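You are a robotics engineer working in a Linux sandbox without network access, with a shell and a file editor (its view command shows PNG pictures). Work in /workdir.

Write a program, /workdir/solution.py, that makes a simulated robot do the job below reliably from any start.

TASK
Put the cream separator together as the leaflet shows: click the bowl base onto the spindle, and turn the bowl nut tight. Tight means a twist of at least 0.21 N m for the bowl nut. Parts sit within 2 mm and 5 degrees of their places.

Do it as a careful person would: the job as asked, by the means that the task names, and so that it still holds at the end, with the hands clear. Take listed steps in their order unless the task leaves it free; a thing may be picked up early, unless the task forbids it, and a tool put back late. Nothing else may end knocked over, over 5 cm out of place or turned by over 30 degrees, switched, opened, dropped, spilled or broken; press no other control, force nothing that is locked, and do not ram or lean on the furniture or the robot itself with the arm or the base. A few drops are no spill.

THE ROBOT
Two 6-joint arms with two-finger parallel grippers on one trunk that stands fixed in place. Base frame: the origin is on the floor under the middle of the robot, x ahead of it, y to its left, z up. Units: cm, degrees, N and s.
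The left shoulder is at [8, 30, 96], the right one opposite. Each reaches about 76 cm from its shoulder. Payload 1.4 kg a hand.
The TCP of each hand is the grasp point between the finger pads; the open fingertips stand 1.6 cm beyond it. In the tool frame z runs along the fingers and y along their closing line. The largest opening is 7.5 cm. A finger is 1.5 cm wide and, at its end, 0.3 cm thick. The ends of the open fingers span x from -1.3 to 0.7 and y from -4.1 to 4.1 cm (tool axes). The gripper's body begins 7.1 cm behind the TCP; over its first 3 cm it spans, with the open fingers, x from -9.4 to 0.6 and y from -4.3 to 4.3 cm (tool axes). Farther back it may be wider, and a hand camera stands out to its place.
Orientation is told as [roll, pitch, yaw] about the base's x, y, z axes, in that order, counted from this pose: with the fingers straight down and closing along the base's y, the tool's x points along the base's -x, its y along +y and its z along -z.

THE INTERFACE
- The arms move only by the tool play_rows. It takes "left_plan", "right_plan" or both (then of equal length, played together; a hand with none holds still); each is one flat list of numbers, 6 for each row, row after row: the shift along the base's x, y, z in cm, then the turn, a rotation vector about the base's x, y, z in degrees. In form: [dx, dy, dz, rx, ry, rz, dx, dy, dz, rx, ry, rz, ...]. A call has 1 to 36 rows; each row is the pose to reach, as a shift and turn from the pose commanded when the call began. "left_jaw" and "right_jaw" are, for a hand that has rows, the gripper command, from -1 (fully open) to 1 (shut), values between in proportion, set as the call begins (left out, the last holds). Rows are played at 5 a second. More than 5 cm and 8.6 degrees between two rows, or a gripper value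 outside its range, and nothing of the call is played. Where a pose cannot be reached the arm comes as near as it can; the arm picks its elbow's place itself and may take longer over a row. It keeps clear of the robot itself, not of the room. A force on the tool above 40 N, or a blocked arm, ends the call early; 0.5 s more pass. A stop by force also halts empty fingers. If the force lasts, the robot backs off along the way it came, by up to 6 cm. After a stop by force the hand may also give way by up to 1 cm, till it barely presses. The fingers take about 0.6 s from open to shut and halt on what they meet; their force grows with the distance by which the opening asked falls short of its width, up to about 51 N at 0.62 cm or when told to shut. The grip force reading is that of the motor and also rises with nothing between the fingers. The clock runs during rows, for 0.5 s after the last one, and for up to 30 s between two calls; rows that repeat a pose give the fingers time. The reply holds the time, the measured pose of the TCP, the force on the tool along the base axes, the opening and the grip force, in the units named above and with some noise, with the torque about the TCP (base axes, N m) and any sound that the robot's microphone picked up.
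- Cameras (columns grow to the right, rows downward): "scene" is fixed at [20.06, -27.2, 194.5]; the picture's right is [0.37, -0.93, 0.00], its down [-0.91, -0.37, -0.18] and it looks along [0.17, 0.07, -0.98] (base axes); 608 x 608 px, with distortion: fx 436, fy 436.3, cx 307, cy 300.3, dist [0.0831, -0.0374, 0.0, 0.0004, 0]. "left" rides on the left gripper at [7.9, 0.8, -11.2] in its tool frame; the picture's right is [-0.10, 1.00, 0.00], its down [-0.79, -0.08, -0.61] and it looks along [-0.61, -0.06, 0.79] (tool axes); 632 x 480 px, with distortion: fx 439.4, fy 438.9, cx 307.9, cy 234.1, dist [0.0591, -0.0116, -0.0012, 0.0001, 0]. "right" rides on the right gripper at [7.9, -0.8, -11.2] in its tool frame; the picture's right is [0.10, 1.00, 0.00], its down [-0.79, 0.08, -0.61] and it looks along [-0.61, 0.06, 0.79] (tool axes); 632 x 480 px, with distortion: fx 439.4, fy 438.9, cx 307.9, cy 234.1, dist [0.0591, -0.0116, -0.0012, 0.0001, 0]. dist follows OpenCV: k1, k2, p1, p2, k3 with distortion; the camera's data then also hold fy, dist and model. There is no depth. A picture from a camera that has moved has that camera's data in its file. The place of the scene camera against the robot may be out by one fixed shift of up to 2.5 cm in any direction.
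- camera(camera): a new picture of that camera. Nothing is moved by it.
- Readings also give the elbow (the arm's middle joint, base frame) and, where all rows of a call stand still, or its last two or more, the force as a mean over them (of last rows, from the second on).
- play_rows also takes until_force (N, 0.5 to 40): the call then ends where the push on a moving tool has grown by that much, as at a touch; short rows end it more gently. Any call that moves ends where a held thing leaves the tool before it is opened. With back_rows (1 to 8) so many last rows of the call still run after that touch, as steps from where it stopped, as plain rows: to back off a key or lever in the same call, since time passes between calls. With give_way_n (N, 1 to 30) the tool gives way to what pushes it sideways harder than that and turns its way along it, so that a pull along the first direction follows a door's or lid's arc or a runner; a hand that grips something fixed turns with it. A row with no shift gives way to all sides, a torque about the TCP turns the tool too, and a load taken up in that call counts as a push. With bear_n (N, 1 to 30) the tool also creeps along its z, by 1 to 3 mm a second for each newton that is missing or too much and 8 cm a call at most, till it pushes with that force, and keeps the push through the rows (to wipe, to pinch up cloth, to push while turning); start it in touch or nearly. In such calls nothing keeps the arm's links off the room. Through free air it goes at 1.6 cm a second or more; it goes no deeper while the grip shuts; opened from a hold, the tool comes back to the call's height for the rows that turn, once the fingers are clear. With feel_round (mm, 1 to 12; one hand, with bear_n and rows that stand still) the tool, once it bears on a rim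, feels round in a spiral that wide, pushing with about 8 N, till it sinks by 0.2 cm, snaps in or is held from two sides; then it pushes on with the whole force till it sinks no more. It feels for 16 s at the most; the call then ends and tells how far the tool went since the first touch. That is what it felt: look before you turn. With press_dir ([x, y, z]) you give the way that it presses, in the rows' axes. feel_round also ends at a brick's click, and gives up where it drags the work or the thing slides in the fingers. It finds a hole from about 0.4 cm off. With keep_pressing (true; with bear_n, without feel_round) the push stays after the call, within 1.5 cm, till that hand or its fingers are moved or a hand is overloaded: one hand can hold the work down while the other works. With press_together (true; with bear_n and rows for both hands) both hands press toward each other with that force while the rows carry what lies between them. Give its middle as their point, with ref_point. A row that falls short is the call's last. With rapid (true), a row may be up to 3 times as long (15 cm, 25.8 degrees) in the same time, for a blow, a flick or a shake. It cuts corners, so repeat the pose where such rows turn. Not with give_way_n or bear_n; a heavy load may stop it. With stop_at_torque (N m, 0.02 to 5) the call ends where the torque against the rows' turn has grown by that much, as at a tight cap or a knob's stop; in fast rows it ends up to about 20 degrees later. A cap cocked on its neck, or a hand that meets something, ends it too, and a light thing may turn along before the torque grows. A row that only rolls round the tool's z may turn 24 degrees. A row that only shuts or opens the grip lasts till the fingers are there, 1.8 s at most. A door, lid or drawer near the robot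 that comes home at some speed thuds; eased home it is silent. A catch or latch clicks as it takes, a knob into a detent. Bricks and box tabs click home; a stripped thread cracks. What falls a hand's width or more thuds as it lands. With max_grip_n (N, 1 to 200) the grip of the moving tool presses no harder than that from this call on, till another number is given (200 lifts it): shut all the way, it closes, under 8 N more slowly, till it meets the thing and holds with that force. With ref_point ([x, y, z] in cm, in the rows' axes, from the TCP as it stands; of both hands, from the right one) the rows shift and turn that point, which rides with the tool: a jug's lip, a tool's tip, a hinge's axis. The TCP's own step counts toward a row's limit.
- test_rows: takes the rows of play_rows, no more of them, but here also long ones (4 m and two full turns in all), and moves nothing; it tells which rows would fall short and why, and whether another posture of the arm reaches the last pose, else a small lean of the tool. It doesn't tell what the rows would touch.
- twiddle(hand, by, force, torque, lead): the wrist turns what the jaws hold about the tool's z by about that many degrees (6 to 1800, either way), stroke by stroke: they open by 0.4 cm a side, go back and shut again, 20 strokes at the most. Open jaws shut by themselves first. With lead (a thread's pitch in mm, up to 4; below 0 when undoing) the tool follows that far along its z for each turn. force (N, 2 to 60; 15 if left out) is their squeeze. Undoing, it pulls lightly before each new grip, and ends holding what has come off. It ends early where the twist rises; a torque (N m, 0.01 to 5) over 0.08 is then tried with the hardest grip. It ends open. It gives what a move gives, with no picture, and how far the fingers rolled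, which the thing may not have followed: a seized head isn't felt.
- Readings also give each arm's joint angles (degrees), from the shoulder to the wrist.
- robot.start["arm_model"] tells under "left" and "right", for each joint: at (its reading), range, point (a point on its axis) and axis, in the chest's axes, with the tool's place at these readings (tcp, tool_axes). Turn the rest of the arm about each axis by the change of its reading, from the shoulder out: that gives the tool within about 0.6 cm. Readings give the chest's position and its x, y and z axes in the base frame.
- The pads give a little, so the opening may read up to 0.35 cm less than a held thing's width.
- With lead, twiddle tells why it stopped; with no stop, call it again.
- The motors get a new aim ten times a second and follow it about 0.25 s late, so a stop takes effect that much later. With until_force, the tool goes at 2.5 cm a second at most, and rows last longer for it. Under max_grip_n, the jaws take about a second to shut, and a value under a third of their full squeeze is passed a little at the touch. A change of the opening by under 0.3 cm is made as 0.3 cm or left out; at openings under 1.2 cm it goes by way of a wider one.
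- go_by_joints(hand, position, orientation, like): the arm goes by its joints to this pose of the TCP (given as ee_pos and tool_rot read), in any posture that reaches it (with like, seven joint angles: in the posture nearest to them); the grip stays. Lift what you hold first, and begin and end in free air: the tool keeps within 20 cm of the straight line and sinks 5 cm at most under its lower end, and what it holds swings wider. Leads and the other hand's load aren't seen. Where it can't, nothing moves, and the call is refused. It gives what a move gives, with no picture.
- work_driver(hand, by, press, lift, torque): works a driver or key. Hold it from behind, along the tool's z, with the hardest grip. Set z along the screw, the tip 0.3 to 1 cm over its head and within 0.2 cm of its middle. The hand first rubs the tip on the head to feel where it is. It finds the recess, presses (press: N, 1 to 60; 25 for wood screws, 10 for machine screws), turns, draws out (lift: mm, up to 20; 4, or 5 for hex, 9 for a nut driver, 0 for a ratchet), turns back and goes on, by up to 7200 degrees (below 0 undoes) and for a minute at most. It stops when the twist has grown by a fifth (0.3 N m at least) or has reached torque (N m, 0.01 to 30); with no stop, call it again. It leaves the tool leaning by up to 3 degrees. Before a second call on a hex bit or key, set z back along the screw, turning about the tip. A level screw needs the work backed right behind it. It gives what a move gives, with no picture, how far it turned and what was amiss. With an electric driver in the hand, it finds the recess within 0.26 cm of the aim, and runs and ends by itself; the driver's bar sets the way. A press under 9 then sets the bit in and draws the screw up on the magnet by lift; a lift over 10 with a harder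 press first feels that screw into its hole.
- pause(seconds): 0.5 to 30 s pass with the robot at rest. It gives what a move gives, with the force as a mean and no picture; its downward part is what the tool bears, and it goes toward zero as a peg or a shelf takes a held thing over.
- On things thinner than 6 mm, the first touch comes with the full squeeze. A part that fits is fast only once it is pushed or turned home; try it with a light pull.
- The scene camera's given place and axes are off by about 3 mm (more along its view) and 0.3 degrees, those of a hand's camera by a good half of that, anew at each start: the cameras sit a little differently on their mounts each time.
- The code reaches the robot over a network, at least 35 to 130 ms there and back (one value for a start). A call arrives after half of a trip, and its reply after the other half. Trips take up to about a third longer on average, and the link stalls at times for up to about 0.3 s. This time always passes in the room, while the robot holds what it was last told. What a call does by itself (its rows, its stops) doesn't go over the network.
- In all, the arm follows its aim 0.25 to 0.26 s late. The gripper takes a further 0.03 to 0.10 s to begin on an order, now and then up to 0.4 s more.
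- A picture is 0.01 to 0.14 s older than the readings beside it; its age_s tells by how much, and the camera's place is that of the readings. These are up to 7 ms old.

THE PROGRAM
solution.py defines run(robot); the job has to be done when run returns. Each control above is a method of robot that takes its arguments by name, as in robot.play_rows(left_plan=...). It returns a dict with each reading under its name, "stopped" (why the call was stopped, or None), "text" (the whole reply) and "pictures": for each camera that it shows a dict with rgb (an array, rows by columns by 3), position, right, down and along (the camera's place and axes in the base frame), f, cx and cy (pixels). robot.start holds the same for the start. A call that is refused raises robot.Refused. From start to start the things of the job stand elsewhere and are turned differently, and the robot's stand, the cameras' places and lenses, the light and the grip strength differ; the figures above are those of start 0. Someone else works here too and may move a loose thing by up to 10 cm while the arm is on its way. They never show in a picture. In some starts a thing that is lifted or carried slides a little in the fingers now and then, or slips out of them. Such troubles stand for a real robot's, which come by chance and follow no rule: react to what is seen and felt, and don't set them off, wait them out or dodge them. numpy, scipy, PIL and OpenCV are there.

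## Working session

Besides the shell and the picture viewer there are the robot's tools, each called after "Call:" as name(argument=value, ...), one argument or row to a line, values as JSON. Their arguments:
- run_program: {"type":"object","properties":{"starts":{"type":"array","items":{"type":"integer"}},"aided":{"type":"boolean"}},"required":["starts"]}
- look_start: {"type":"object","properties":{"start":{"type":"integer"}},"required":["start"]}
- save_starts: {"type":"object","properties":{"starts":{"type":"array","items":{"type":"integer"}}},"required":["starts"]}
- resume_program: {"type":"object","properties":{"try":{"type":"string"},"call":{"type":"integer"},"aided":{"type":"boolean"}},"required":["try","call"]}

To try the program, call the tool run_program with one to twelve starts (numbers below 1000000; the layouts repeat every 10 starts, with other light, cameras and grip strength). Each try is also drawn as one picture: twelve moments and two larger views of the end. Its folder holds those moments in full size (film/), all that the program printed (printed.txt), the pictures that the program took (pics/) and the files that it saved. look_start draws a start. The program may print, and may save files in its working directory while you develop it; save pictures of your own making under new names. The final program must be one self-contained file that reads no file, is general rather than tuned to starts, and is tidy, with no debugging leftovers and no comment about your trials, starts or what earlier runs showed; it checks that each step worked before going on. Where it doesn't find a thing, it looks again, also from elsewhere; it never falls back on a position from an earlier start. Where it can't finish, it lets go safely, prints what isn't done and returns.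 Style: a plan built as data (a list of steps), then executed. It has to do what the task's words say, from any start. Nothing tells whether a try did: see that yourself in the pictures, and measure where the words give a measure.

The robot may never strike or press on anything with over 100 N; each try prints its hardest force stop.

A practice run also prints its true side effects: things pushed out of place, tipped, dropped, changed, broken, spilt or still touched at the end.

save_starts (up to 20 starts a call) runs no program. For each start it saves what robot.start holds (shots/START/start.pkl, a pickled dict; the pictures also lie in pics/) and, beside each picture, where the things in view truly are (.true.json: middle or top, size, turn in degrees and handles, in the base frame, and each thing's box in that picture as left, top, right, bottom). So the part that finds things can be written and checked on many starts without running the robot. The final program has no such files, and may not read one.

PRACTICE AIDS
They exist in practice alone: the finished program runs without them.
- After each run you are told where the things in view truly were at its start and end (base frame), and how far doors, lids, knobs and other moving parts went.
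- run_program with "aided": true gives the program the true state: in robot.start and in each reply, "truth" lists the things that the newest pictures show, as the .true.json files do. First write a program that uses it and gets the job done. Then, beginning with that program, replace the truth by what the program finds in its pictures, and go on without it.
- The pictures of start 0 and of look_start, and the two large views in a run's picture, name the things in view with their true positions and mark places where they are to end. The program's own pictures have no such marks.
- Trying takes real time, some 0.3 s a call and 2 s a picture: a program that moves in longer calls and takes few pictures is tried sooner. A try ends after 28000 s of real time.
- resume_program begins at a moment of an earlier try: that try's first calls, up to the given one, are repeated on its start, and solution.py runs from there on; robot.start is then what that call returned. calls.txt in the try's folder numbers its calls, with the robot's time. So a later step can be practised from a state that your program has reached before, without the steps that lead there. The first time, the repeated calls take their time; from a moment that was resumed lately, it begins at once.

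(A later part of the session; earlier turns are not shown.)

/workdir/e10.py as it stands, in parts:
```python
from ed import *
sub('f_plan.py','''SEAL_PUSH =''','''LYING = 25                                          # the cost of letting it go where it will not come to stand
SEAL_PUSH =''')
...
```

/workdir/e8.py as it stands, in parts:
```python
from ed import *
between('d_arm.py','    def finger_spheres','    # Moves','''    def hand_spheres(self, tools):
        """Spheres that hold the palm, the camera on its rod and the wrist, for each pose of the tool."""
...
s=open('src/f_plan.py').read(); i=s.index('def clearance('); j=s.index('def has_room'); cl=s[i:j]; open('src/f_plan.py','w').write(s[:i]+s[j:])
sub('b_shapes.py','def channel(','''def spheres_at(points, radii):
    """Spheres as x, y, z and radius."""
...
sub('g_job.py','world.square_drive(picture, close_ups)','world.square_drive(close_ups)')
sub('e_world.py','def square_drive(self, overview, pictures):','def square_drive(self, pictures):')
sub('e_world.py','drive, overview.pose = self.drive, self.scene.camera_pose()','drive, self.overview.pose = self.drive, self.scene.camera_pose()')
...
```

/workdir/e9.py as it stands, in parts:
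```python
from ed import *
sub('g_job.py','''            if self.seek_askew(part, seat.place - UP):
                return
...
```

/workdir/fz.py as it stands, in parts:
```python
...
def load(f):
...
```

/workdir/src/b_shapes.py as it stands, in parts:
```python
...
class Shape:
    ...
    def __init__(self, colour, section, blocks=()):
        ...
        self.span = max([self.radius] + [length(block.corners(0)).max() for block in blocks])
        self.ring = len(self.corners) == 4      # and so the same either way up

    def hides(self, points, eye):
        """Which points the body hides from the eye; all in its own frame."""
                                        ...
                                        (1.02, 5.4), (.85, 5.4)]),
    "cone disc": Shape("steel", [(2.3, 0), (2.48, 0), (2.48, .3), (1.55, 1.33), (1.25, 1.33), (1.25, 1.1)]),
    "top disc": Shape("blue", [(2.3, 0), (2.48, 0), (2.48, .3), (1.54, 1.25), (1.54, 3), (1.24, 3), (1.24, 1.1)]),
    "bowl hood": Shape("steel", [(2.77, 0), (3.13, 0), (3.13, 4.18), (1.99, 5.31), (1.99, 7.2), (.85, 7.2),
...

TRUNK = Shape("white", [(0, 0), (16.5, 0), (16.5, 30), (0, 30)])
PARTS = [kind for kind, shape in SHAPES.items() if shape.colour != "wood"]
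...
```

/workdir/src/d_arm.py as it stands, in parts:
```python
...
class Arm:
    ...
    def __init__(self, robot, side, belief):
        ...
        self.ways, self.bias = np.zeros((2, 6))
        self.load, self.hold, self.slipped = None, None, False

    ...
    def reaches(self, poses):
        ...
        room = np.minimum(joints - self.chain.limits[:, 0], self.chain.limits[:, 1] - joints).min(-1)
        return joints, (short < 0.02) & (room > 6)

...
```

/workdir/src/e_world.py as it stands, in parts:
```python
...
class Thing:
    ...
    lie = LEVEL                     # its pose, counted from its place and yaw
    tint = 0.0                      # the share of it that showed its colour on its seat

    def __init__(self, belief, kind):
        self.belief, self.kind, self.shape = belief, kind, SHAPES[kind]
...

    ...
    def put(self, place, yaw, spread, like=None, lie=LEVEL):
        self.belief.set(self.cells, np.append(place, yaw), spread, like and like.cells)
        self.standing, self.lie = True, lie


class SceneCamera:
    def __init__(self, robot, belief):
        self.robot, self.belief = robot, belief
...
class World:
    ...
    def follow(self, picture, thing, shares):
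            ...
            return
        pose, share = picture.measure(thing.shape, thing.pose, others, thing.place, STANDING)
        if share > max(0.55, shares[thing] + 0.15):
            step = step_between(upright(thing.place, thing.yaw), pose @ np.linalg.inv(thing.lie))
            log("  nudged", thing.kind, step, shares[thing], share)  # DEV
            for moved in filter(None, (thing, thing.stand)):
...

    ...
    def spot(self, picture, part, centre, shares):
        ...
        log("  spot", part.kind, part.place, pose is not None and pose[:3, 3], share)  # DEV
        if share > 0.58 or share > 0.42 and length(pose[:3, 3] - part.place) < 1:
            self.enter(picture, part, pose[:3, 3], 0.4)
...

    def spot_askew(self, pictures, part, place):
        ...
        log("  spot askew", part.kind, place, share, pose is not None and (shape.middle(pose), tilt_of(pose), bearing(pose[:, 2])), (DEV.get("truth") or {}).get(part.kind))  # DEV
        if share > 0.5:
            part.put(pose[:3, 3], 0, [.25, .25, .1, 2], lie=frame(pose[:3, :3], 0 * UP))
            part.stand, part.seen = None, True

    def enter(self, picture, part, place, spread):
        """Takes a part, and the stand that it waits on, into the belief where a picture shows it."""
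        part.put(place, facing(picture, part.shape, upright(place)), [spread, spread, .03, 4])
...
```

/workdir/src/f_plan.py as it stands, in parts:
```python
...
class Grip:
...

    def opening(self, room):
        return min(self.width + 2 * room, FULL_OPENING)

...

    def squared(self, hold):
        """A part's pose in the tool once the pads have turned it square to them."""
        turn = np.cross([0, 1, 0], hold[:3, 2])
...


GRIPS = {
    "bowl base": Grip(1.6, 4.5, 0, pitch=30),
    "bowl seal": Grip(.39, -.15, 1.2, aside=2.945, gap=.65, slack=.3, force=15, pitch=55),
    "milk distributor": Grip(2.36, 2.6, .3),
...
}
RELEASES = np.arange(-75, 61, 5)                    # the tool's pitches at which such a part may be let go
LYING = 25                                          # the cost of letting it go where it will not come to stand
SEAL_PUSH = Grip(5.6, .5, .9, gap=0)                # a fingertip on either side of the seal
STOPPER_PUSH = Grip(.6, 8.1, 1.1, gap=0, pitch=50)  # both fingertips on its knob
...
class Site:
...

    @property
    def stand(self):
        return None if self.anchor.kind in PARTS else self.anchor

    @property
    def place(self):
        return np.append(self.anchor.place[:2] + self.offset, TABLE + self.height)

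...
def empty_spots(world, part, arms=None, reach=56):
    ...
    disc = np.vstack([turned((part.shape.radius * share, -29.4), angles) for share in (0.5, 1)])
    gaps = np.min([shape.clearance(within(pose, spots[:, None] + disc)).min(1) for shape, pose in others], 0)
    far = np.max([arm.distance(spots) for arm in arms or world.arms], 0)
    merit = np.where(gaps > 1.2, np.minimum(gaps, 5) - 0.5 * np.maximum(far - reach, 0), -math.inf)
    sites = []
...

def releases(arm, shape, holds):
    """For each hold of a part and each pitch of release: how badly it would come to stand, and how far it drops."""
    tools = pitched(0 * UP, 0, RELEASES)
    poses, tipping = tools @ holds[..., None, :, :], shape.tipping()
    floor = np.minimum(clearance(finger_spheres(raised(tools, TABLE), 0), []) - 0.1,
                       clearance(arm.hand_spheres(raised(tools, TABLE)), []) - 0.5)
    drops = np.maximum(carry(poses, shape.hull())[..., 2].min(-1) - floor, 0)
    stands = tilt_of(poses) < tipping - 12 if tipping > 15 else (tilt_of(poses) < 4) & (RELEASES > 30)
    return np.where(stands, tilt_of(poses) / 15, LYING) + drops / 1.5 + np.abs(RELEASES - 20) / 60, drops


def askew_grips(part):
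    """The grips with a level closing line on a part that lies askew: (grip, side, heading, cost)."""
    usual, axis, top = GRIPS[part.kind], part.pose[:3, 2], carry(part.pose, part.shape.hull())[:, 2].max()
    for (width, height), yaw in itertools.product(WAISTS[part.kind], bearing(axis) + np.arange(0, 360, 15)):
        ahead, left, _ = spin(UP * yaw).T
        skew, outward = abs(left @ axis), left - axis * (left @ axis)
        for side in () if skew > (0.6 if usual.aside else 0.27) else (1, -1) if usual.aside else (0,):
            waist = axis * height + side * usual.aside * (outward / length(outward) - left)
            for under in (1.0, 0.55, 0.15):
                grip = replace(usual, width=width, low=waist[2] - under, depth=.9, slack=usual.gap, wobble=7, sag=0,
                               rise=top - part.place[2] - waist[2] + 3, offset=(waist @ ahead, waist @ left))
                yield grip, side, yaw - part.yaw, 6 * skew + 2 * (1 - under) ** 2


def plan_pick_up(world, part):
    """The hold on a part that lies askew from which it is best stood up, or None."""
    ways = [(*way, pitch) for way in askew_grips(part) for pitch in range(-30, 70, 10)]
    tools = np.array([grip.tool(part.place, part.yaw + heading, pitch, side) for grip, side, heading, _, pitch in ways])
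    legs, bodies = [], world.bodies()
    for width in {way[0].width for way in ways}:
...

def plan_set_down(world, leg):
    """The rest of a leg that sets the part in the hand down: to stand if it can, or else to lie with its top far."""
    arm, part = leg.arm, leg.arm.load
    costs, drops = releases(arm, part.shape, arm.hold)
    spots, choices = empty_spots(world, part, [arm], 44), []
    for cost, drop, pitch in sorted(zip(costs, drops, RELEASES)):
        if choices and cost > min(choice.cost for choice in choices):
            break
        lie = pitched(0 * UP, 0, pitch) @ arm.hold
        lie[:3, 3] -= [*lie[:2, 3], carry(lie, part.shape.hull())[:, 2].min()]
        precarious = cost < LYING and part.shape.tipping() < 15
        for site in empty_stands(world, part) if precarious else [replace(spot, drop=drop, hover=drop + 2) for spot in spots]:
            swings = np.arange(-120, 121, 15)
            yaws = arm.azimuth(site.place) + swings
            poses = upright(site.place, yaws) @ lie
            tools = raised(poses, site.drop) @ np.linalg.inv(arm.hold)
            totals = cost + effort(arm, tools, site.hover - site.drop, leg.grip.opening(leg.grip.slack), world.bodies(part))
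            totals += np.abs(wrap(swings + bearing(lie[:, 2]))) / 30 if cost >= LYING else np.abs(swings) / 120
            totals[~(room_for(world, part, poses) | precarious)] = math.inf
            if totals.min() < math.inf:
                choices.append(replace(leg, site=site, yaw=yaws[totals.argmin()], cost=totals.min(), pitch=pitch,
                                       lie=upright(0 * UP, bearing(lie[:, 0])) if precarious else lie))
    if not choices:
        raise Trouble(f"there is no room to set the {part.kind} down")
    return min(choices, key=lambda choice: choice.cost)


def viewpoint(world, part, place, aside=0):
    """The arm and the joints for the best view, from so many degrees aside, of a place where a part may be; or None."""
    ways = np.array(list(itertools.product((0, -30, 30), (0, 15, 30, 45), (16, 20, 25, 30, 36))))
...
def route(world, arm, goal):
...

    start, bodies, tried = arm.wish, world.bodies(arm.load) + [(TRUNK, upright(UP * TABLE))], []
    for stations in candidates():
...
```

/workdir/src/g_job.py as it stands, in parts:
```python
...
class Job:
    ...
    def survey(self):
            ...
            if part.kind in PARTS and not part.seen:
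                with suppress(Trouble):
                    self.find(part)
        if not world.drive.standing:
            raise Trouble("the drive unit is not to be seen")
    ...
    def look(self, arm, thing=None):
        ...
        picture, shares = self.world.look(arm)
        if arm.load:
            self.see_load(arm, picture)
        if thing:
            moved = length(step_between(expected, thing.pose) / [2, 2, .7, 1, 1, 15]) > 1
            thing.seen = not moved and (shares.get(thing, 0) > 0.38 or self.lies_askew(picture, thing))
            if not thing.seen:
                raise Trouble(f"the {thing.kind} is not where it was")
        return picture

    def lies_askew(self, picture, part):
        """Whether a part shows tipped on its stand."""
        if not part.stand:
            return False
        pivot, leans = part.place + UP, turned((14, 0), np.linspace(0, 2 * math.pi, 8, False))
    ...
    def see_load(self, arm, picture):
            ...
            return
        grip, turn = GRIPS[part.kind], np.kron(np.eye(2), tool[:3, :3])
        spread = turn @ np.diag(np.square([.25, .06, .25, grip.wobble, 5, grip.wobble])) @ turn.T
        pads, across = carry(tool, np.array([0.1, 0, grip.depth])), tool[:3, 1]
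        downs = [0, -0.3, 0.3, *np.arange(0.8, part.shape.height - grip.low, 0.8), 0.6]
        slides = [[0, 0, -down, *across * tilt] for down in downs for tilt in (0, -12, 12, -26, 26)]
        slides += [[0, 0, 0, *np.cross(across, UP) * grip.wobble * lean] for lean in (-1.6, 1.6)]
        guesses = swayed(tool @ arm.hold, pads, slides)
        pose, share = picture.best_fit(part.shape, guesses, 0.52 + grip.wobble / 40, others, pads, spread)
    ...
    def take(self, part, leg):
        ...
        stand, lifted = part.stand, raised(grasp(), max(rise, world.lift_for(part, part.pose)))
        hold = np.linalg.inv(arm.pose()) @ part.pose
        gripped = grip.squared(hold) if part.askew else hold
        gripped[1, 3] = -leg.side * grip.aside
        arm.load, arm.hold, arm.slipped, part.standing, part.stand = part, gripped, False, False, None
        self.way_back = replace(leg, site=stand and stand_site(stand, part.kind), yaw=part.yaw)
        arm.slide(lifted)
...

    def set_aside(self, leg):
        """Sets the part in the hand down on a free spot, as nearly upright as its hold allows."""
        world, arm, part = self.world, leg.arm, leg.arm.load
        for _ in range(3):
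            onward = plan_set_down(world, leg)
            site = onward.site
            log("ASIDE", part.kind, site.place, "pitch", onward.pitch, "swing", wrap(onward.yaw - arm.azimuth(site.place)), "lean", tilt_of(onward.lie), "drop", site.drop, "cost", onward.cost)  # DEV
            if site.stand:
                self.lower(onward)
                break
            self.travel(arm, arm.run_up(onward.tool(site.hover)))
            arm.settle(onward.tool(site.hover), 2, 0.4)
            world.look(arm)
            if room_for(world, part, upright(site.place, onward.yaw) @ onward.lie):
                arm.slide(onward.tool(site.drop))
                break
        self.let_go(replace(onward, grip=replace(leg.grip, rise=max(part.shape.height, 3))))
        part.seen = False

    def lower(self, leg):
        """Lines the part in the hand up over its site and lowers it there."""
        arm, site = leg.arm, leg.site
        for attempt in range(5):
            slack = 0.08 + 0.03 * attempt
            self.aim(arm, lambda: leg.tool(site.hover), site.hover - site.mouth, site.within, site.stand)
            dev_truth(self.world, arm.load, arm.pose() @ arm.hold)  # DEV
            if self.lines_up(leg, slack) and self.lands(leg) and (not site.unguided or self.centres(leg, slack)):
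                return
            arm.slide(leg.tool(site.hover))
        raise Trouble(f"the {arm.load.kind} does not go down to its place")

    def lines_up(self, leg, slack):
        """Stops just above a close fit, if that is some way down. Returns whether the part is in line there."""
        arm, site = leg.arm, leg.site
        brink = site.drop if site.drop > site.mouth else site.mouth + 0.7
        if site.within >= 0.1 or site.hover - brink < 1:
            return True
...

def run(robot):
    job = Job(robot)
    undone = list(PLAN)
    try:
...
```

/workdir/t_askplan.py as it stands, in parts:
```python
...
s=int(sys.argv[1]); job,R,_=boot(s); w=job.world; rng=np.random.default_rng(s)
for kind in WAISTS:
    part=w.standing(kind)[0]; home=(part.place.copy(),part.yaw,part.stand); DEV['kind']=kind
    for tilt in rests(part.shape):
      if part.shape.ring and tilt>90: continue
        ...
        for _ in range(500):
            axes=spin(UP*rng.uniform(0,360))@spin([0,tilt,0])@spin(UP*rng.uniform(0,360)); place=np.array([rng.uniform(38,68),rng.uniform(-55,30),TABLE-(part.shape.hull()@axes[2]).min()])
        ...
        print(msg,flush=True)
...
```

View /workdir/v/t.jpg

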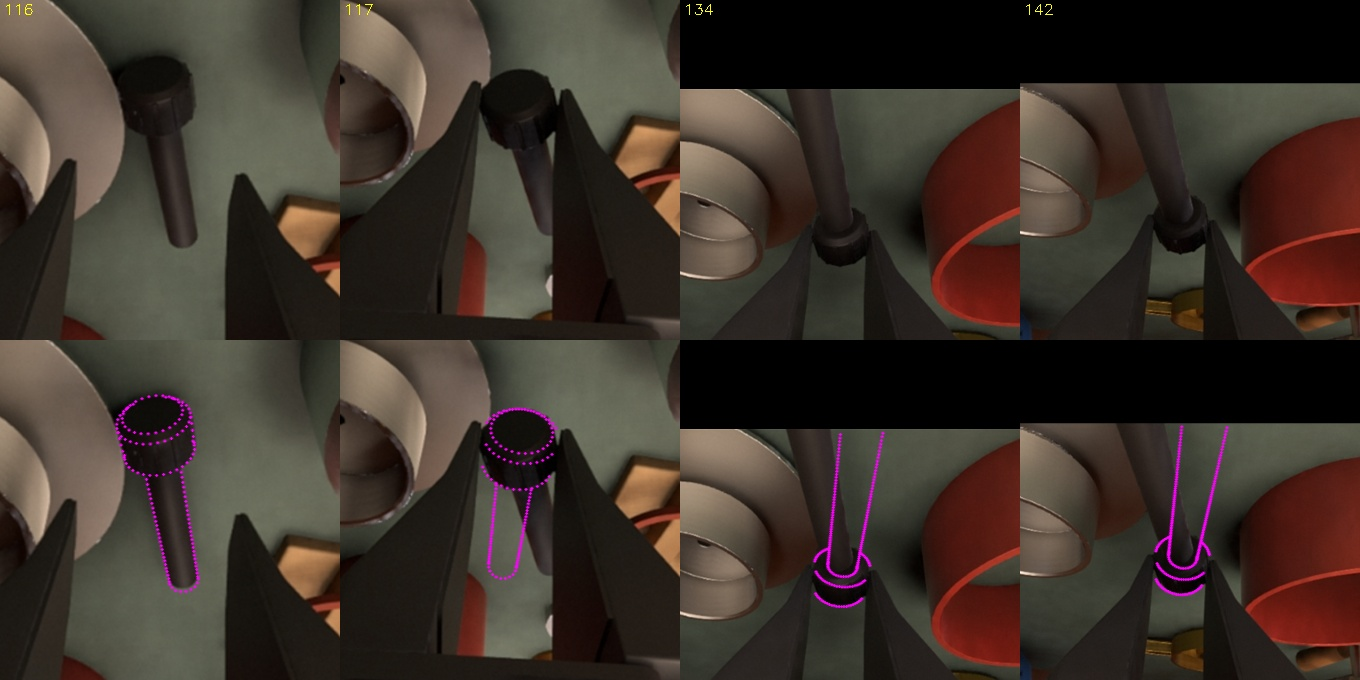

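```bash
cd /workdir; cp -r src src_bak9; cat > e11.py <<'EOF'
from ed import *
# shapes
sub('b_shapes.py','[(2.3, 0), (2.48, 0), (2.48, .3), (1.55, 1.33), (1.25, 1.33), (1.25, 1.1)]','[(2.48, 0), (2.48, .3), (1.55, 1.33), (1.25, 1.33), (1.25, 1.03), (1.55, 1.03)]')
sub('b_shapes.py','[(2.3, 0), (2.48, 0), (2.48, .3), (1.54, 1.25), (1.54, 3), (1.24, 3), (1.24, 1.1)]','[(2.48, 0), (2.48, .3), (1.54, 1.25), (1.54, 3), (1.24, 3), (1.24, 1.03),\n                               (1.5, 1.03)]')
sub('b_shapes.py','''TRUNK = Shape("white", [(0, 0), (16.5, 0), (16.5, 30), (0, 30)])''','''TRUNK = Shape("white", [(0, 0), (16.5, 0), (16.5, 30), (0, 30)]), upright(UP * TABLE)''')
sub('f_plan.py','[(TRUNK, upright(UP * TABLE))]','[TRUNK]')
sub('d_arm.py','''        return joints, (short < 0.02) & (room > 6)''','''        return joints, (short < 0.02) & (room > 6) & (clearance(self.forearm_spheres(joints), [TRUNK]) > -2)''')
sub('d_arm.py','self.load, self.hold, self.slipped = None, None, False','self.load, self.grip, self.hold, self.slipped = None, None, None, False')
# world
sub('e_world.py','''    tint = 0.0                      # the share of it that showed its colour on its seat
''','''    tint = 0.0                      # the share of it that showed its colour on its seat
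    handled = False
''')
sub('e_world.py','''        self.standing, self.lie = True, lie
''','''        self.standing, self.lie = True, lie

    def lay(self, pose):
        self.put(pose[:3, 3], 0, [.25, .25, .1, 2], lie=frame(pose[:3, :3], 0 * UP))
''')
sub('e_world.py','''        pose, share = picture.measure(thing.shape, thing.pose, others, thing.place, STANDING)
        if share > max(0.55, shares[thing] + 0.15):
            step = step_between(upright(thing.place, thing.yaw), pose @ np.linalg.inv(thing.lie))
''','''        pose, share = picture.measure(thing.shape, thing.pose, others, thing.place, SITTING if thing.askew else STANDING)
        if thing.askew and share > max(0.45, shares[thing] + 0.1):
            log("  nudged askew", thing.kind, step_between(thing.pose, pose), shares[thing], share)  # DEV
            thing.lay(pose)
            shares[thing] = share
        elif share > max(0.55, shares[thing] + 0.15):
            step = step_between(thing.pose, pose)
''')
sub('e_world.py','if share > 0.58 or share > 0.42 and length(pose[:3, 3] - part.place) < 1:','if share > 0.58 or share > 0.42 and not part.handled and length(pose[:3, 3] - part.place) < 1:')
sub('e_world.py','''        if share > 0.5:
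            part.put(pose[:3, 3], 0, [.25, .25, .1, 2], lie=frame(pose[:3, :3], 0 * UP))
            part.stand, part.seen = None, True
''','''        if share > 0.5:
            part.stand, part.seen = None, True
            part.lay(pose)
            if tilt_of(pose) < 6 and pose[2, 3] < TABLE + 0.3:
                part.put(np.append(pose[:2, 3], TABLE), bearing(pose[:, 0]), [.25, .25, .03, 2])
''')
# plan
between('f_plan.py','''
    def squared(self, hold):''','''

GRIPS = {''','')
sub('f_plan.py','''    def opening(self, room):''','''    @property
    def pads(self):
        """The point of the tool about which the part can turn."""
        return np.array([0.1, 0, self.depth])

    def opening(self, room):''')
between('f_plan.py','RELEASES =','SEAL_PUSH =','''RELEASES = np.arange(-30, 71, 5)                    # the tool's pitches at which such a part may be set down
''')
sub('f_plan.py','''    gaps = np.min([shape.clearance(within(pose, spots[:, None] + disc)).min(1) for shape, pose in others], 0)
''','''    gaps = np.min([shape.clearance(within(pose, spots[:, None] + disc)).min(1) for shape, pose in others]
                  + [length((spots - shape.middle(pose))[:, :2]) - shape.radius for shape, pose in others], 0)
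''')
between('f_plan.py','def releases(','def askew_grips','''def releases(arm, shape, holds):
    """For each hold of a part and each pitch: how badly it would be set down, and how far it would have to drop."""
    tools = pitched(0 * UP, 0, RELEASES)
    poses = tools @ holds[..., None, :, :]
    floor = np.minimum(clearance(finger_spheres(raised(tools, TABLE), 0), []) - 0.1,
                       clearance(arm.hand_spheres(raised(tools, TABLE)), []) - 0.5)
    drops = np.maximum(carry(poses, shape.hull())[..., 2].min(-1) - floor, 0)
    return (tilt_of(poses) / 22) ** 2 + 2 * drops + np.abs(RELEASES - 20) / 60, drops


def rolling(arm, pitch):
    """The poses of the part in the hand and of the tool while it is set down at a pitch and rolled up to stand.

    It turns between the pads on the way, and ends at the origin. A slender part ends in its usual hold.
    """
    shape, poses = arm.load.shape, [pitched(0 * UP, 0, pitch) @ arm.hold]
    lean, rest = bearing(poses[0][[2, 0], 2]), shape.tipping() / 4
    turn = np.clip(lean, -rest, rest) - lean
    count = round(abs(turn) / 5)
    for _ in range(count):
        points = carry(poses[-1], shape.hull())
        poses.append(swayed(poses[-1], points[points[:, 2].argmin()], [0, 0, 0, 0, turn / count, 0]))
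    pitches = np.append([pitch] * len(poses), np.linspace(pitch, GRIPS[arm.load.kind].pitch, 14 * shape.slender))
    poses = np.array(poses + poses[-1:] * (len(pitches) - len(poses)))
    poses[:, :3, 3] -= [*poses[-1, :2, 3], carry(poses[0], shape.hull())[:, 2].min()]
    axes, pads = pitched(0 * UP, 0, pitches)[:, :3, :3], arm.grip.pads
    return poses, frame(axes, carry(poses, within(arm.hold, pads[None]))[:, 0] - axes @ pads)


''')
sub('f_plan.py','6 * skew + 2','15 * skew + 2')
between('f_plan.py','def plan_set_down(','def viewpoint','''def plan_set_down(world, leg):
    """The rest of a leg that sets the part in the hand down on the table, or a slender one into its stand."""
    arm, part = leg.arm, leg.arm.load
    costs, drops = releases(arm, part.shape, arm.hold)
    spots, choices = empty_spots(world, part, [arm], 46), []
    for cost, drop, pitch in sorted(zip(costs, drops, RELEASES)):
        if choices and cost > min(choice.cost for choice in choices):
            break
        poses, tools = rolling(arm, pitch)
        sites = [replace(spot, drop=drop, hover=drop + 2) for spot in spots]
        if part.shape.slender and tilt_of(poses[0]) < 4 and pitch > 25:
            sites, poses, tools = empty_stands(world, part), LEVEL[None], np.linalg.inv(arm.hold)[None]
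        for site in sites:
            swings = np.arange(-120, 121, 15)
            places = upright(site.place + site.drop * UP, arm.azimuth(site.place) + swings)
            totals = cost + np.abs(swings) / 120
            for end in {0, len(poses) - 1}:
                totals += effort(arm, places @ tools[end], site.hover - site.drop, leg.grip.opening(leg.grip.slack),
                                 world.bodies(part)) / 2
                totals[~room_for(world, part, places @ poses[end]) & (not site.stand)] = math.inf
            if totals.min() < math.inf:
                choices.append(replace(leg, site=site, yaw=bearing(places[totals.argmin(), :, 0]), cost=totals.min(),
                                       pitch=pitch, lie=poses[0]))
    if not choices:
        raise Trouble(f"there is no room to set the {part.kind} down")
    return min(choices, key=lambda choice: choice.cost)


''')
sub('b_shapes.py','''        self.ring = len(self.corners) == 4      # and so the same either way up
''','''        self.ring = len(self.corners) == 4      # and so the same either way up
        self.slender = self.height > 6 * self.radius
''')
# job
sub('g_job.py','''        grip, turn = GRIPS[part.kind], np.kron(np.eye(2), tool[:3, :3])
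''','''        grip, turn, expected = arm.grip, np.kron(np.eye(2), tool[:3, :3]), tool @ arm.hold
''')
sub('g_job.py','carry(tool, np.array([0.1, 0, grip.depth])), tool[:3, 1]','carry(tool, grip.pads), tool[:3, 1]')
sub('g_job.py','np.arange(0.8, part.shape.height - grip.low, 0.8)','np.arange(0.8, part.shape.height - GRIPS[part.kind].low, 0.8)')
sub('g_job.py','np.cross(across, UP) * grip.wobble','np.cross(across, expected[:3, 2]) * grip.wobble')
sub('g_job.py','guesses = swayed(tool @ arm.hold, pads, slides)','guesses = swayed(expected, pads, slides)')
sub('g_job.py','''        hold = np.linalg.inv(arm.pose()) @ part.pose
        gripped = grip.squared(hold) if part.askew else hold
        gripped[1, 3] = -leg.side * grip.aside
        arm.load, arm.hold, arm.slipped, part.standing, part.stand = part, gripped, False, False, None
''','''        gripped = np.linalg.inv(arm.pose()) @ part.pose
        gripped[1, 3] = gripped[1, 3] if part.askew else -leg.side * grip.aside
        arm.load, arm.grip, arm.hold, arm.slipped = part, grip, gripped, False
        part.standing, part.stand, part.handled = False, None, True
''')
between('g_job.py','    def set_aside(self, leg):','    def lower(self, leg):','''    def set_aside(self, leg):
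        """Stands the part in the hand up on a free spot, or a slender one in its stand."""
        world, arm, part = self.world, leg.arm, leg.arm.load
        for attempt in range(4):
            onward = plan_set_down(world, leg)
            site = onward.site
            log("ASIDE", part.kind, site.place, "pitch", onward.pitch, "swing", wrap(onward.yaw - arm.azimuth(site.place)), "lean", tilt_of(onward.lie), "drop", site.drop, "cost", onward.cost)  # DEV
            if site.stand:
                self.lower(onward)
                break
            self.travel(arm, arm.run_up(onward.tool(site.hover)))
            arm.settle(onward.tool(site.hover), 2, 0.4)
            world.look(arm)
            if attempt == 3 or room_for(world, part, upright(site.place, onward.yaw) @ onward.lie):
                self.roll_up(onward)
                if attempt == 3 or not part.shape.slender:
                    break
                arm.jaws(0, leg.grip.force)
                arm.slide(raised(arm.pose(), 3))
                self.look(arm)
        self.let_go(replace(onward, grip=replace(leg.grip, rise=max(part.shape.height, 3))))
        part.seen = False

    def roll_up(self, leg):
        """Sets the part in the hand on the table and rolls it upright there, letting it turn between the pads."""
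        arm, site = leg.arm, leg.site
        poses, tools = upright(site.place + site.drop * UP, leg.yaw) @ np.array(rolling(arm, leg.pitch))
        arm.slide(tools[0])
        if len(tools) > 1:
            dev_state(self, leg=leg)  # DEV
            arm.jaws(0, 8)
            arm.sweep(tools[[0, 0, 0, *range(len(tools))]], 5)
            arm.hold = np.linalg.inv(tools[-1]) @ poses[-1]
            log("  rolled", step_between(tools[-1], arm.pose()), arm.opening, arm.reading[arm.side + "_ft_force"]); self.world.look(arm)  # DEV

''')
between('g_job.py','''        with suppress(Trouble):
            if arm.load and not arm.slipped:
                arm.slide(raised(arm.pose(), -max''','''

def run(''','''        if arm.load:
            with suppress(Trouble):
                gap = clearance(arm.spheres(arm.joints), world.bodies(arm.load))
                arm.slide(raised(arm.pose(), -max(gap, 0) * (not arm.slipped)))
            arm.load.put((arm.pose() @ arm.hold)[:3, 3], arm.load.yaw, [3, 3, 3, 10])
            arm.load.standing, arm.load = False, None
            with suppress(Trouble):
                arm.jaws(arm.grip.opening(arm.grip.gap))
        with suppress(Trouble):
            if clearance(arm.spheres(arm.joints), world.bodies()) < 1.5:
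                arm.jaws(arm.opening + 1)
                arm.slide(raised(arm.pose(), 5))
''')
EOF
python3 e11.py; python3 build.py; python3 lint.py 2>&1 | tail -5
python3 - <<'EOF'
s=open('/workdir/t_askplan.py').read()
s=s.replace("for kind in WAISTS:\n","ALL={'bowl base':[105],'milk distributor':[105],'cone disc':[180],'top disc':[109,180],'bowl hood':[90,111,180],'bowl nut':[90],'milk float':[145,180],'tank stopper':[85],'float chamber':[122,180],'skim spout':[180],'milk tank':[140,180],'bowl seal':[25],'bowl guard':[20]}\nfor t in w.standing():\n    if t.kind in ('bowl base','bowl hood','milk distributor','bowl guard'): t.standing=False\nfor kind in ALL:\n")
s=s.replace("part=w.standing(kind)[0]; home","part=[t for t in w.things if t.kind==kind][0]; was=part.standing; home").replace("rests(part.shape):","ALL[kind]:").replace("rng.uniform(38,68),rng.uniform(-55,30)","w.front+rng.uniform(0,20),rng.uniform(-50,15)").replace("part.stand=home[2]","part.stand=home[2]; part.standing=was")
open('/workdir/t_askplan.py','w').write(s)
EOF
(OMP_NUM_THREADS=1 timeout 570 python3 t_askplan.py 20 > m1.txt 2>&1 & OMP_NUM_THREADS=1 timeout 570 python3 t_askplan.py 25 > m2.txt 2>&1; wait); cat m1.txt m2.txt | cut -c1-130
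```

```text
long 2488 163
long 2525 188
long 2531 148
long 2532 190
long 2547 132
bowl base         tilt 105 at [32. 14.] rel   87 | 1.8s l w1.6 p20 c9.7 | 0.5s rel p-30 lean 54 drop 0.0 cost 7.1 at [32. 22.] Non
bowl base         tilt 105 at [ 37. -44.] rel  -42 | 2.1s r w1.6 p-10 c2.5 | 1.0s rel p70 lean 25 drop 0.0 cost 3.0 at [ 40. -48.]
milk distributor  tilt 105 at [ 41. -41.] rel -173 | 1.5s r w2.4 p30 c5.3 | 0.6s rel p-30 lean 44 drop 0.0 cost 5.1 at [ 32. -46.]
milk distributor  tilt 105 at [ 39. -31.] rel -105 | 1.1s r w2.4 p-30 c1.1 | 1.2s rel p55 lean 19 drop 0.0 cost 1.9 at [ 40. -50.]
cone disc         tilt 180 at [ 46. -43.] rel   30 | 3.4s r w5.0 p-30 c19.6 | TROUBLE there is no room to set the cone disc down
cone disc         tilt 180 at [ 44. -44.] rel   -4 | 4.6s r w5.0 p-30 c19.6 | TROUBLE there is no room to set the cone disc down
top disc          tilt 109 at [ 39. -30.] rel   -5 | 1.7s r w5.0 p20 c12.2 | TROUBLE there is no room to set the top disc down
top disc          tilt 109 at [ 31. -49.] rel   97 | 1.4s r w5.0 p-30 c2.2 | 3.5s rel p60 lean 18 drop 2.5 cost 8.9 at [ 40. -50.]
top disc          tilt 180 at [ 46. -16.] rel -106 | 6.8s l w5.0 p60 c21.1 | TROUBLE there is no room to set the top disc down
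top disc          tilt 180 at [47.  0.] rel  -21 | 2.6s l w5.0 p-30 c22.1 | TROUBLE there is no room to set the top disc down
bowl hood         tilt  90 at [ 34. -38.] rel -155 | 2.2s r w6.3 p20 c4.9 | 0.6s rel p-30 lean 39 drop 0.0 cost 4.1 at [ 32. -46.]
bowl hood         tilt  90 at [36. 10.] rel   32 | 2.0s l w4.0 p-30 c0.6 | 1.6s rel p55 lean 4 drop 0.0 cost 1.2 at [32. 14.] None
bowl hood         tilt 111 at [35.  7.] rel  -29 | 1.8s l w6.3 p-10 c4.5 | 1.5s rel p55 lean 45 drop 0.0 cost 6.2 at [32. 14.] Non
bowl hood         tilt 111 at [ 31. -40.] rel  164 | 2.0s r w6.3 p20 c11.0 | 0.7s rel p-30 lean 60 drop 0.0 cost 8.5 at [ 32. -46.
bowl hood         tilt 180 at [39. 12.] rel  -76 | 6.4s r w6.3 p-30 c18.1 | 1.7s rel p60 lean 89 drop 0.4 cost 20.4 at [ 40. -48.]
bowl hood         tilt 180 at [ 34. -44.] rel  101 | 4.3s r w6.3 p-30 c18.1 | 1.5s rel p60 lean 90 drop 0.4 cost 20.6 at [ 40. -48
bowl nut          tilt  90 at [ 35. -34.] rel   31 | 1.2s r w3.2 p10 c6.7 | 1.7s rel p45 lean 55 drop 0.0 cost 7.8 at [ 38. -44.] 
bowl nut          tilt  90 at [43.  6.] rel   33 | 1.1s l w3.2 p-20 c3.0 | 1.5s rel p40 lean 29 drop 0.0 cost 3.3 at [32. 14.] Non
milk float        tilt 145 at [49. -8.] rel  -61 | 1.3s r w5.2 p-10 c17.2 | 2.1s rel p50 lean 85 drop 0.0 cost 17.2 at [ 40. -50.]
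milk float        tilt 145 at [32.  9.] rel   49 | 1.1s l w5.2 p-30 c10.8 | 2.0s rel p50 lean 66 drop 0.0 cost 11.6 at [32. 14.] N
milk float        tilt 180 at [ 35. -35.] rel -139 | 6.0s r w5.2 p-30 c19.2 | 2.0s rel p50 lean 99 drop 0.0 cost 22.8 at [ 40. -50
milk float        tilt 180 at [ 34. -34.] rel  106 | 6.4s r w5.2 p-30 c19.2 | 1.9s rel p50 lean 100 drop 0.0 cost 22.8 at [ 40. -5
tank stopper      tilt  85 at [49. -9.] rel   48 | 0.6s r w2.2 p30 c6.5 | 1.4s rel p70 lean 45 drop 0.3 cost 7.2 at [ 32. -40.] No
tank stopper      tilt  85 at [ 45. -10.] rel -120 | 0.9s r w2.2 p10 c5.0 | 1.4s rel p65 lean 29 drop 0.0 cost 3.2 at [ 32. -48.] 
float chamber     tilt 122 at [ 30. -44.] rel   56 | 0.2s  NO GRIP
float chamber     tilt 122 at [ 34. -48.] rel  -88 | 0.2s  NO GRIP
float chamber     tilt 180 at [38. 11.] rel   92 | 1.1s  NO GRIP
float chamber     tilt 180 at [ 35. -37.] rel -177 | 1.1s  NO GRIP
skim spout        tilt 180 at [ 36. -38.] rel  -37 | 3.0s  NO GRIP
skim spout        tilt 180 at [38. 12.] rel    1 | 2.1s  NO GRIP
milk tank         tilt 140 at [ 37. -47.] rel   46 | 1.6s  NO GRIP
milk tank         tilt 140 at [ 35. -31.] rel -107 | 1.6s  NO GRIP
milk tank         tilt 180 at [46. 14.] rel  -44 | 1.9s  NO GRIP
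milk tank         tilt 180 at [ 32. -39.] rel -164 | 2.5s  NO GRIP
bowl seal         tilt  25 at [42. 13.] rel   78 | 5.1s l w0.4 p40 c1.2 | 1.1s rel p0 lean 14 drop 0.0 cost 0.8 at [32. 14.] None
bowl seal         tilt  25 at [ 42. -43.] rel   58 | 9.5s r w0.4 p20 c1.2 | 0.7s rel p30 lean 14 drop 0.0 cost 0.8 at [ 40. -48.] 
bowl guard        tilt  20 at [ 36. -42.] rel  -82 | 8.9s r w0.4 p10 c0.1 | 0.6s rel p25 lean 5 drop 0.0 cost 0.1 at [ 40. -48.] N
bowl guard        tilt  20 at [ 37. -49.] rel  134 | 8.3s r w0.4 p40 c0.1 | 0.5s rel p20 lean 0 drop 0.0 cost 0.0 at [ 40. -48.] N
bowl base         tilt 105 at [ 44. -26.] rel   52 | 2.3s r w1.6 p10 c5.9 | 1.4s rel p60 lean 55 drop 0.0 cost 7.3 at [ 52. -28.] 
bowl base         tilt 105 at [55. 10.] rel    4 | 1.4s l w1.6 p30 c16.0 | 1.0s rel p70 lean 66 drop 0.2 cost 11.6 at [56. 38.] No
 [-1.5 -0.3 -2.3 -0.9  4.6  0. ]
 [ 0.   0.   0.  -0.   0.   0. ]
 [ 0.   0.   0.  -0.   0.   0. ]
 [ 0.   0.   0.  -0.   0.   0. ]
 [-0.5 -0.1  0.5  0.  -0.   0. ]
 [-0.6 -0.1  0.4  0.  -0.   0. ]
 [-0.6 -0.1  0.3  0.  -0.   0. ]
 [-0.6 -0.1  0.3  0.  -0.   0. ]
 [-0.6 -0.1  0.2  0.  -0.   0. ]
 [-0.7 -0.1  0.2  0.  -0.   0. ]
 [-0.7 -0.1  0.1  0.  -0.   0. ]
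 [-0.7 -0.1  0.1  0.  -0.   0. ]
 [-0.7 -0.1  0.   0.  -0.   0. ]
 [-0.7 -0.1 -0.   0.  -0.   0. ]
 [ 0.   0.   0.  -0.  -0.   0. ]
 [ 2.7  0.5  4.2  1.8 -8.8 -0.1]]
milk distributor  tilt 105 at [ 43. -15.] rel  105 | 1.1s r w2.4 p-10 c3.2 | 1.4s rel p55 lean 40 drop 0.0 cost 4.2 at [ 42. -50.]
milk distributor  tilt 105 at [ 46. -23.] rel -154 | 0.7s r w2.4 p40 c3.4 | 0.7s rel p-30 lean 34 drop 0.0 cost 3.9 at [ 42. -24.]
cone disc         tilt 180 at [ 40. -44.] rel   84 | 1.9s r w5.0 p-30 c19.6 | TROUBLE there is no room to set the cone disc down
cone disc         tilt 180 at [ 42. -10.] rel -144 | 4.0s r w5.0 p-30 c19.6 | TROUBLE there is no room to set the cone disc down
top disc          tilt 109 at [ 49. -39.] rel  -91 | 0.9s r w3.1 p-30 c2.2 | 1.2s rel p50 lean 29 drop 0.0 cost 2.5 at [ 42. -50.]
top disc          tilt 109 at [ 49. -49.] rel  111 | 1.6s r w5.0 p50 c3.2 | 1.7s rel p-10 lean 48 drop 0.0 cost 6.3 at [ 42. -50.]
top disc          tilt 180 at [ 45. -30.] rel   43 | 4.3s r w5.0 p-30 c19.2 | TROUBLE there is no room to set the top disc down
top disc          tilt 180 at [ 50. -23.] rel -140 | 6.3s r w5.0 p-30 c19.2 | TROUBLE there is no room to set the top disc down
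bowl hood         tilt  90 at [ 54. -22.] rel -177 | 2.4s r w6.3 p50 c1.0 | 1.1s rel p-30 lean 9 drop 0.0 cost 1.5 at [ 42. -24.] 
bowl hood         tilt  90 at [ 46. -33.] rel   46 | 2.2s r w6.3 p-10 c1.5 | 1.5s rel p50 lean 30 drop 0.0 cost 2.4 at [ 52. -28.]
bowl hood         tilt 111 at [ 60. -34.] rel  160 | 2.4s r w6.3 p50 c2.8 | 0.7s rel p-30 lean 30 drop 0.0 cost 3.3 at [ 42. -24.]
bowl hood         tilt 111 at [ 52. -31.] rel  112 | 2.4s r w6.3 p50 c2.8 | 0.8s rel p-30 lean 30 drop 0.0 cost 3.3 at [ 42. -24.]
bowl hood         tilt 180 at [ 46. -10.] rel   33 | 10.2s r w6.3 p-30 c18.1 | 1.8s rel p60 lean 90 drop 0.4 cost 20.1 at [ 52. -2
bowl hood         tilt 180 at [ 40. -30.] rel   62 | 4.8s r w6.3 p-30 c18.1 | 1.2s rel p60 lean 90 drop 0.3 cost 20.1 at [ 52. -28
bowl nut          tilt  90 at [ 43. -25.] rel   97 | 1.0s r w3.2 p-30 c0.9 | 1.6s rel p45 lean 15 drop 0.0 cost 2.1 at [ 42. -58.]
bowl nut          tilt  90 at [ 54. -23.] rel  -19 | 1.4s r w3.2 p10 c7.2 | 1.3s rel p45 lean 55 drop 0.0 cost 7.5 at [ 42. -58.] 
milk float        tilt 145 at [59. 14.] rel  151 | 1.2s l w5.2 p40 c13.6 | 0.7s rel p-30 lean 74 drop 0.0 cost 13.2 at [42. 34.] N
milk float        tilt 145 at [ 45. -14.] rel -174 | 1.6s r w5.2 p50 c10.9 | 1.1s rel p-30 lean 64 drop 0.0 cost 11.0 at [ 42. -24
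milk float        tilt 180 at [ 59. -23.] rel   30 | 4.1s r w5.2 p-30 c19.1 | 2.1s rel p50 lean 100 drop 0.0 cost 22.6 at [ 42. -5
milk float        tilt 180 at [ 52. -35.] rel -158 | 3.5s r w5.2 p-30 c19.2 | 2.0s rel p50 lean 100 drop 0.0 cost 22.6 at [ 42. -5
tank stopper      tilt  85 at [ 54. -21.] rel  -18 | 0.8s  NO GRIP
tank stopper      tilt  85 at [ 49. -15.] rel -115 | 1.7s r w2.2 p-20 c1.1 | 1.7s rel p50 lean 15 drop 0.0 cost 1.0 at [ 42. -50.]
float chamber     tilt 122 at [ 46. -24.] rel   -5 | 0.3s  NO GRIP
float chamber     tilt 122 at [ 49. -20.] rel  -66 | 0.4s  NO GRIP
float chamber     tilt 180 at [ 45. -12.] rel   65 | 1.4s  NO GRIP
float chamber     tilt 180 at [ 55. -33.] rel   10 | 0.7s  NO GRIP
skim spout        tilt 180 at [ 46. -26.] rel   60 | 2.4s  NO GRIP
skim spout        tilt 180 at [ 59. -26.] rel   80 | 3.0s  NO GRIP
milk tank         tilt 140 at [ 52. -37.] rel  -33 | 1.4s  NO GRIP
milk tank         tilt 140 at [ 55. -27.] rel  -71 | 1.4s  NO GRIP
milk tank         tilt 180 at [ 42. -15.] rel  -95 | 2.5s  NO GRIP
milk tank         tilt 180 at [ 45. -37.] rel  139 | 1.7s  NO GRIP
bowl seal         tilt  25 at [ 48. -14.] rel  104 | 6.8s r w0.4 p0 c0.9 | 1.3s rel p10 lean 15 drop 0.0 cost 0.9 at [ 42. -24.] N
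bowl seal         tilt  25 at [ 57. -32.] rel -176 | 7.3s r w0.4 p40 c1.2 | 1.2s rel p30 lean 14 drop 0.0 cost 0.7 at [ 42. -24.] 
bowl guard        tilt  20 at [ 60. -30.] rel -130 | 8.6s r w0.4 p40 c0.1 | 0.5s rel p20 lean 0 drop 0.0 cost 0.0 at [ 42. -22.] N
bowl guard        tilt  20 at [ 50. -30.] rel -116 | 7.4s r w0.4 p40 c0.1 | 0.5s rel p20 lean 0 drop 0.0 cost 0.0 at [ 42. -22.] N
```

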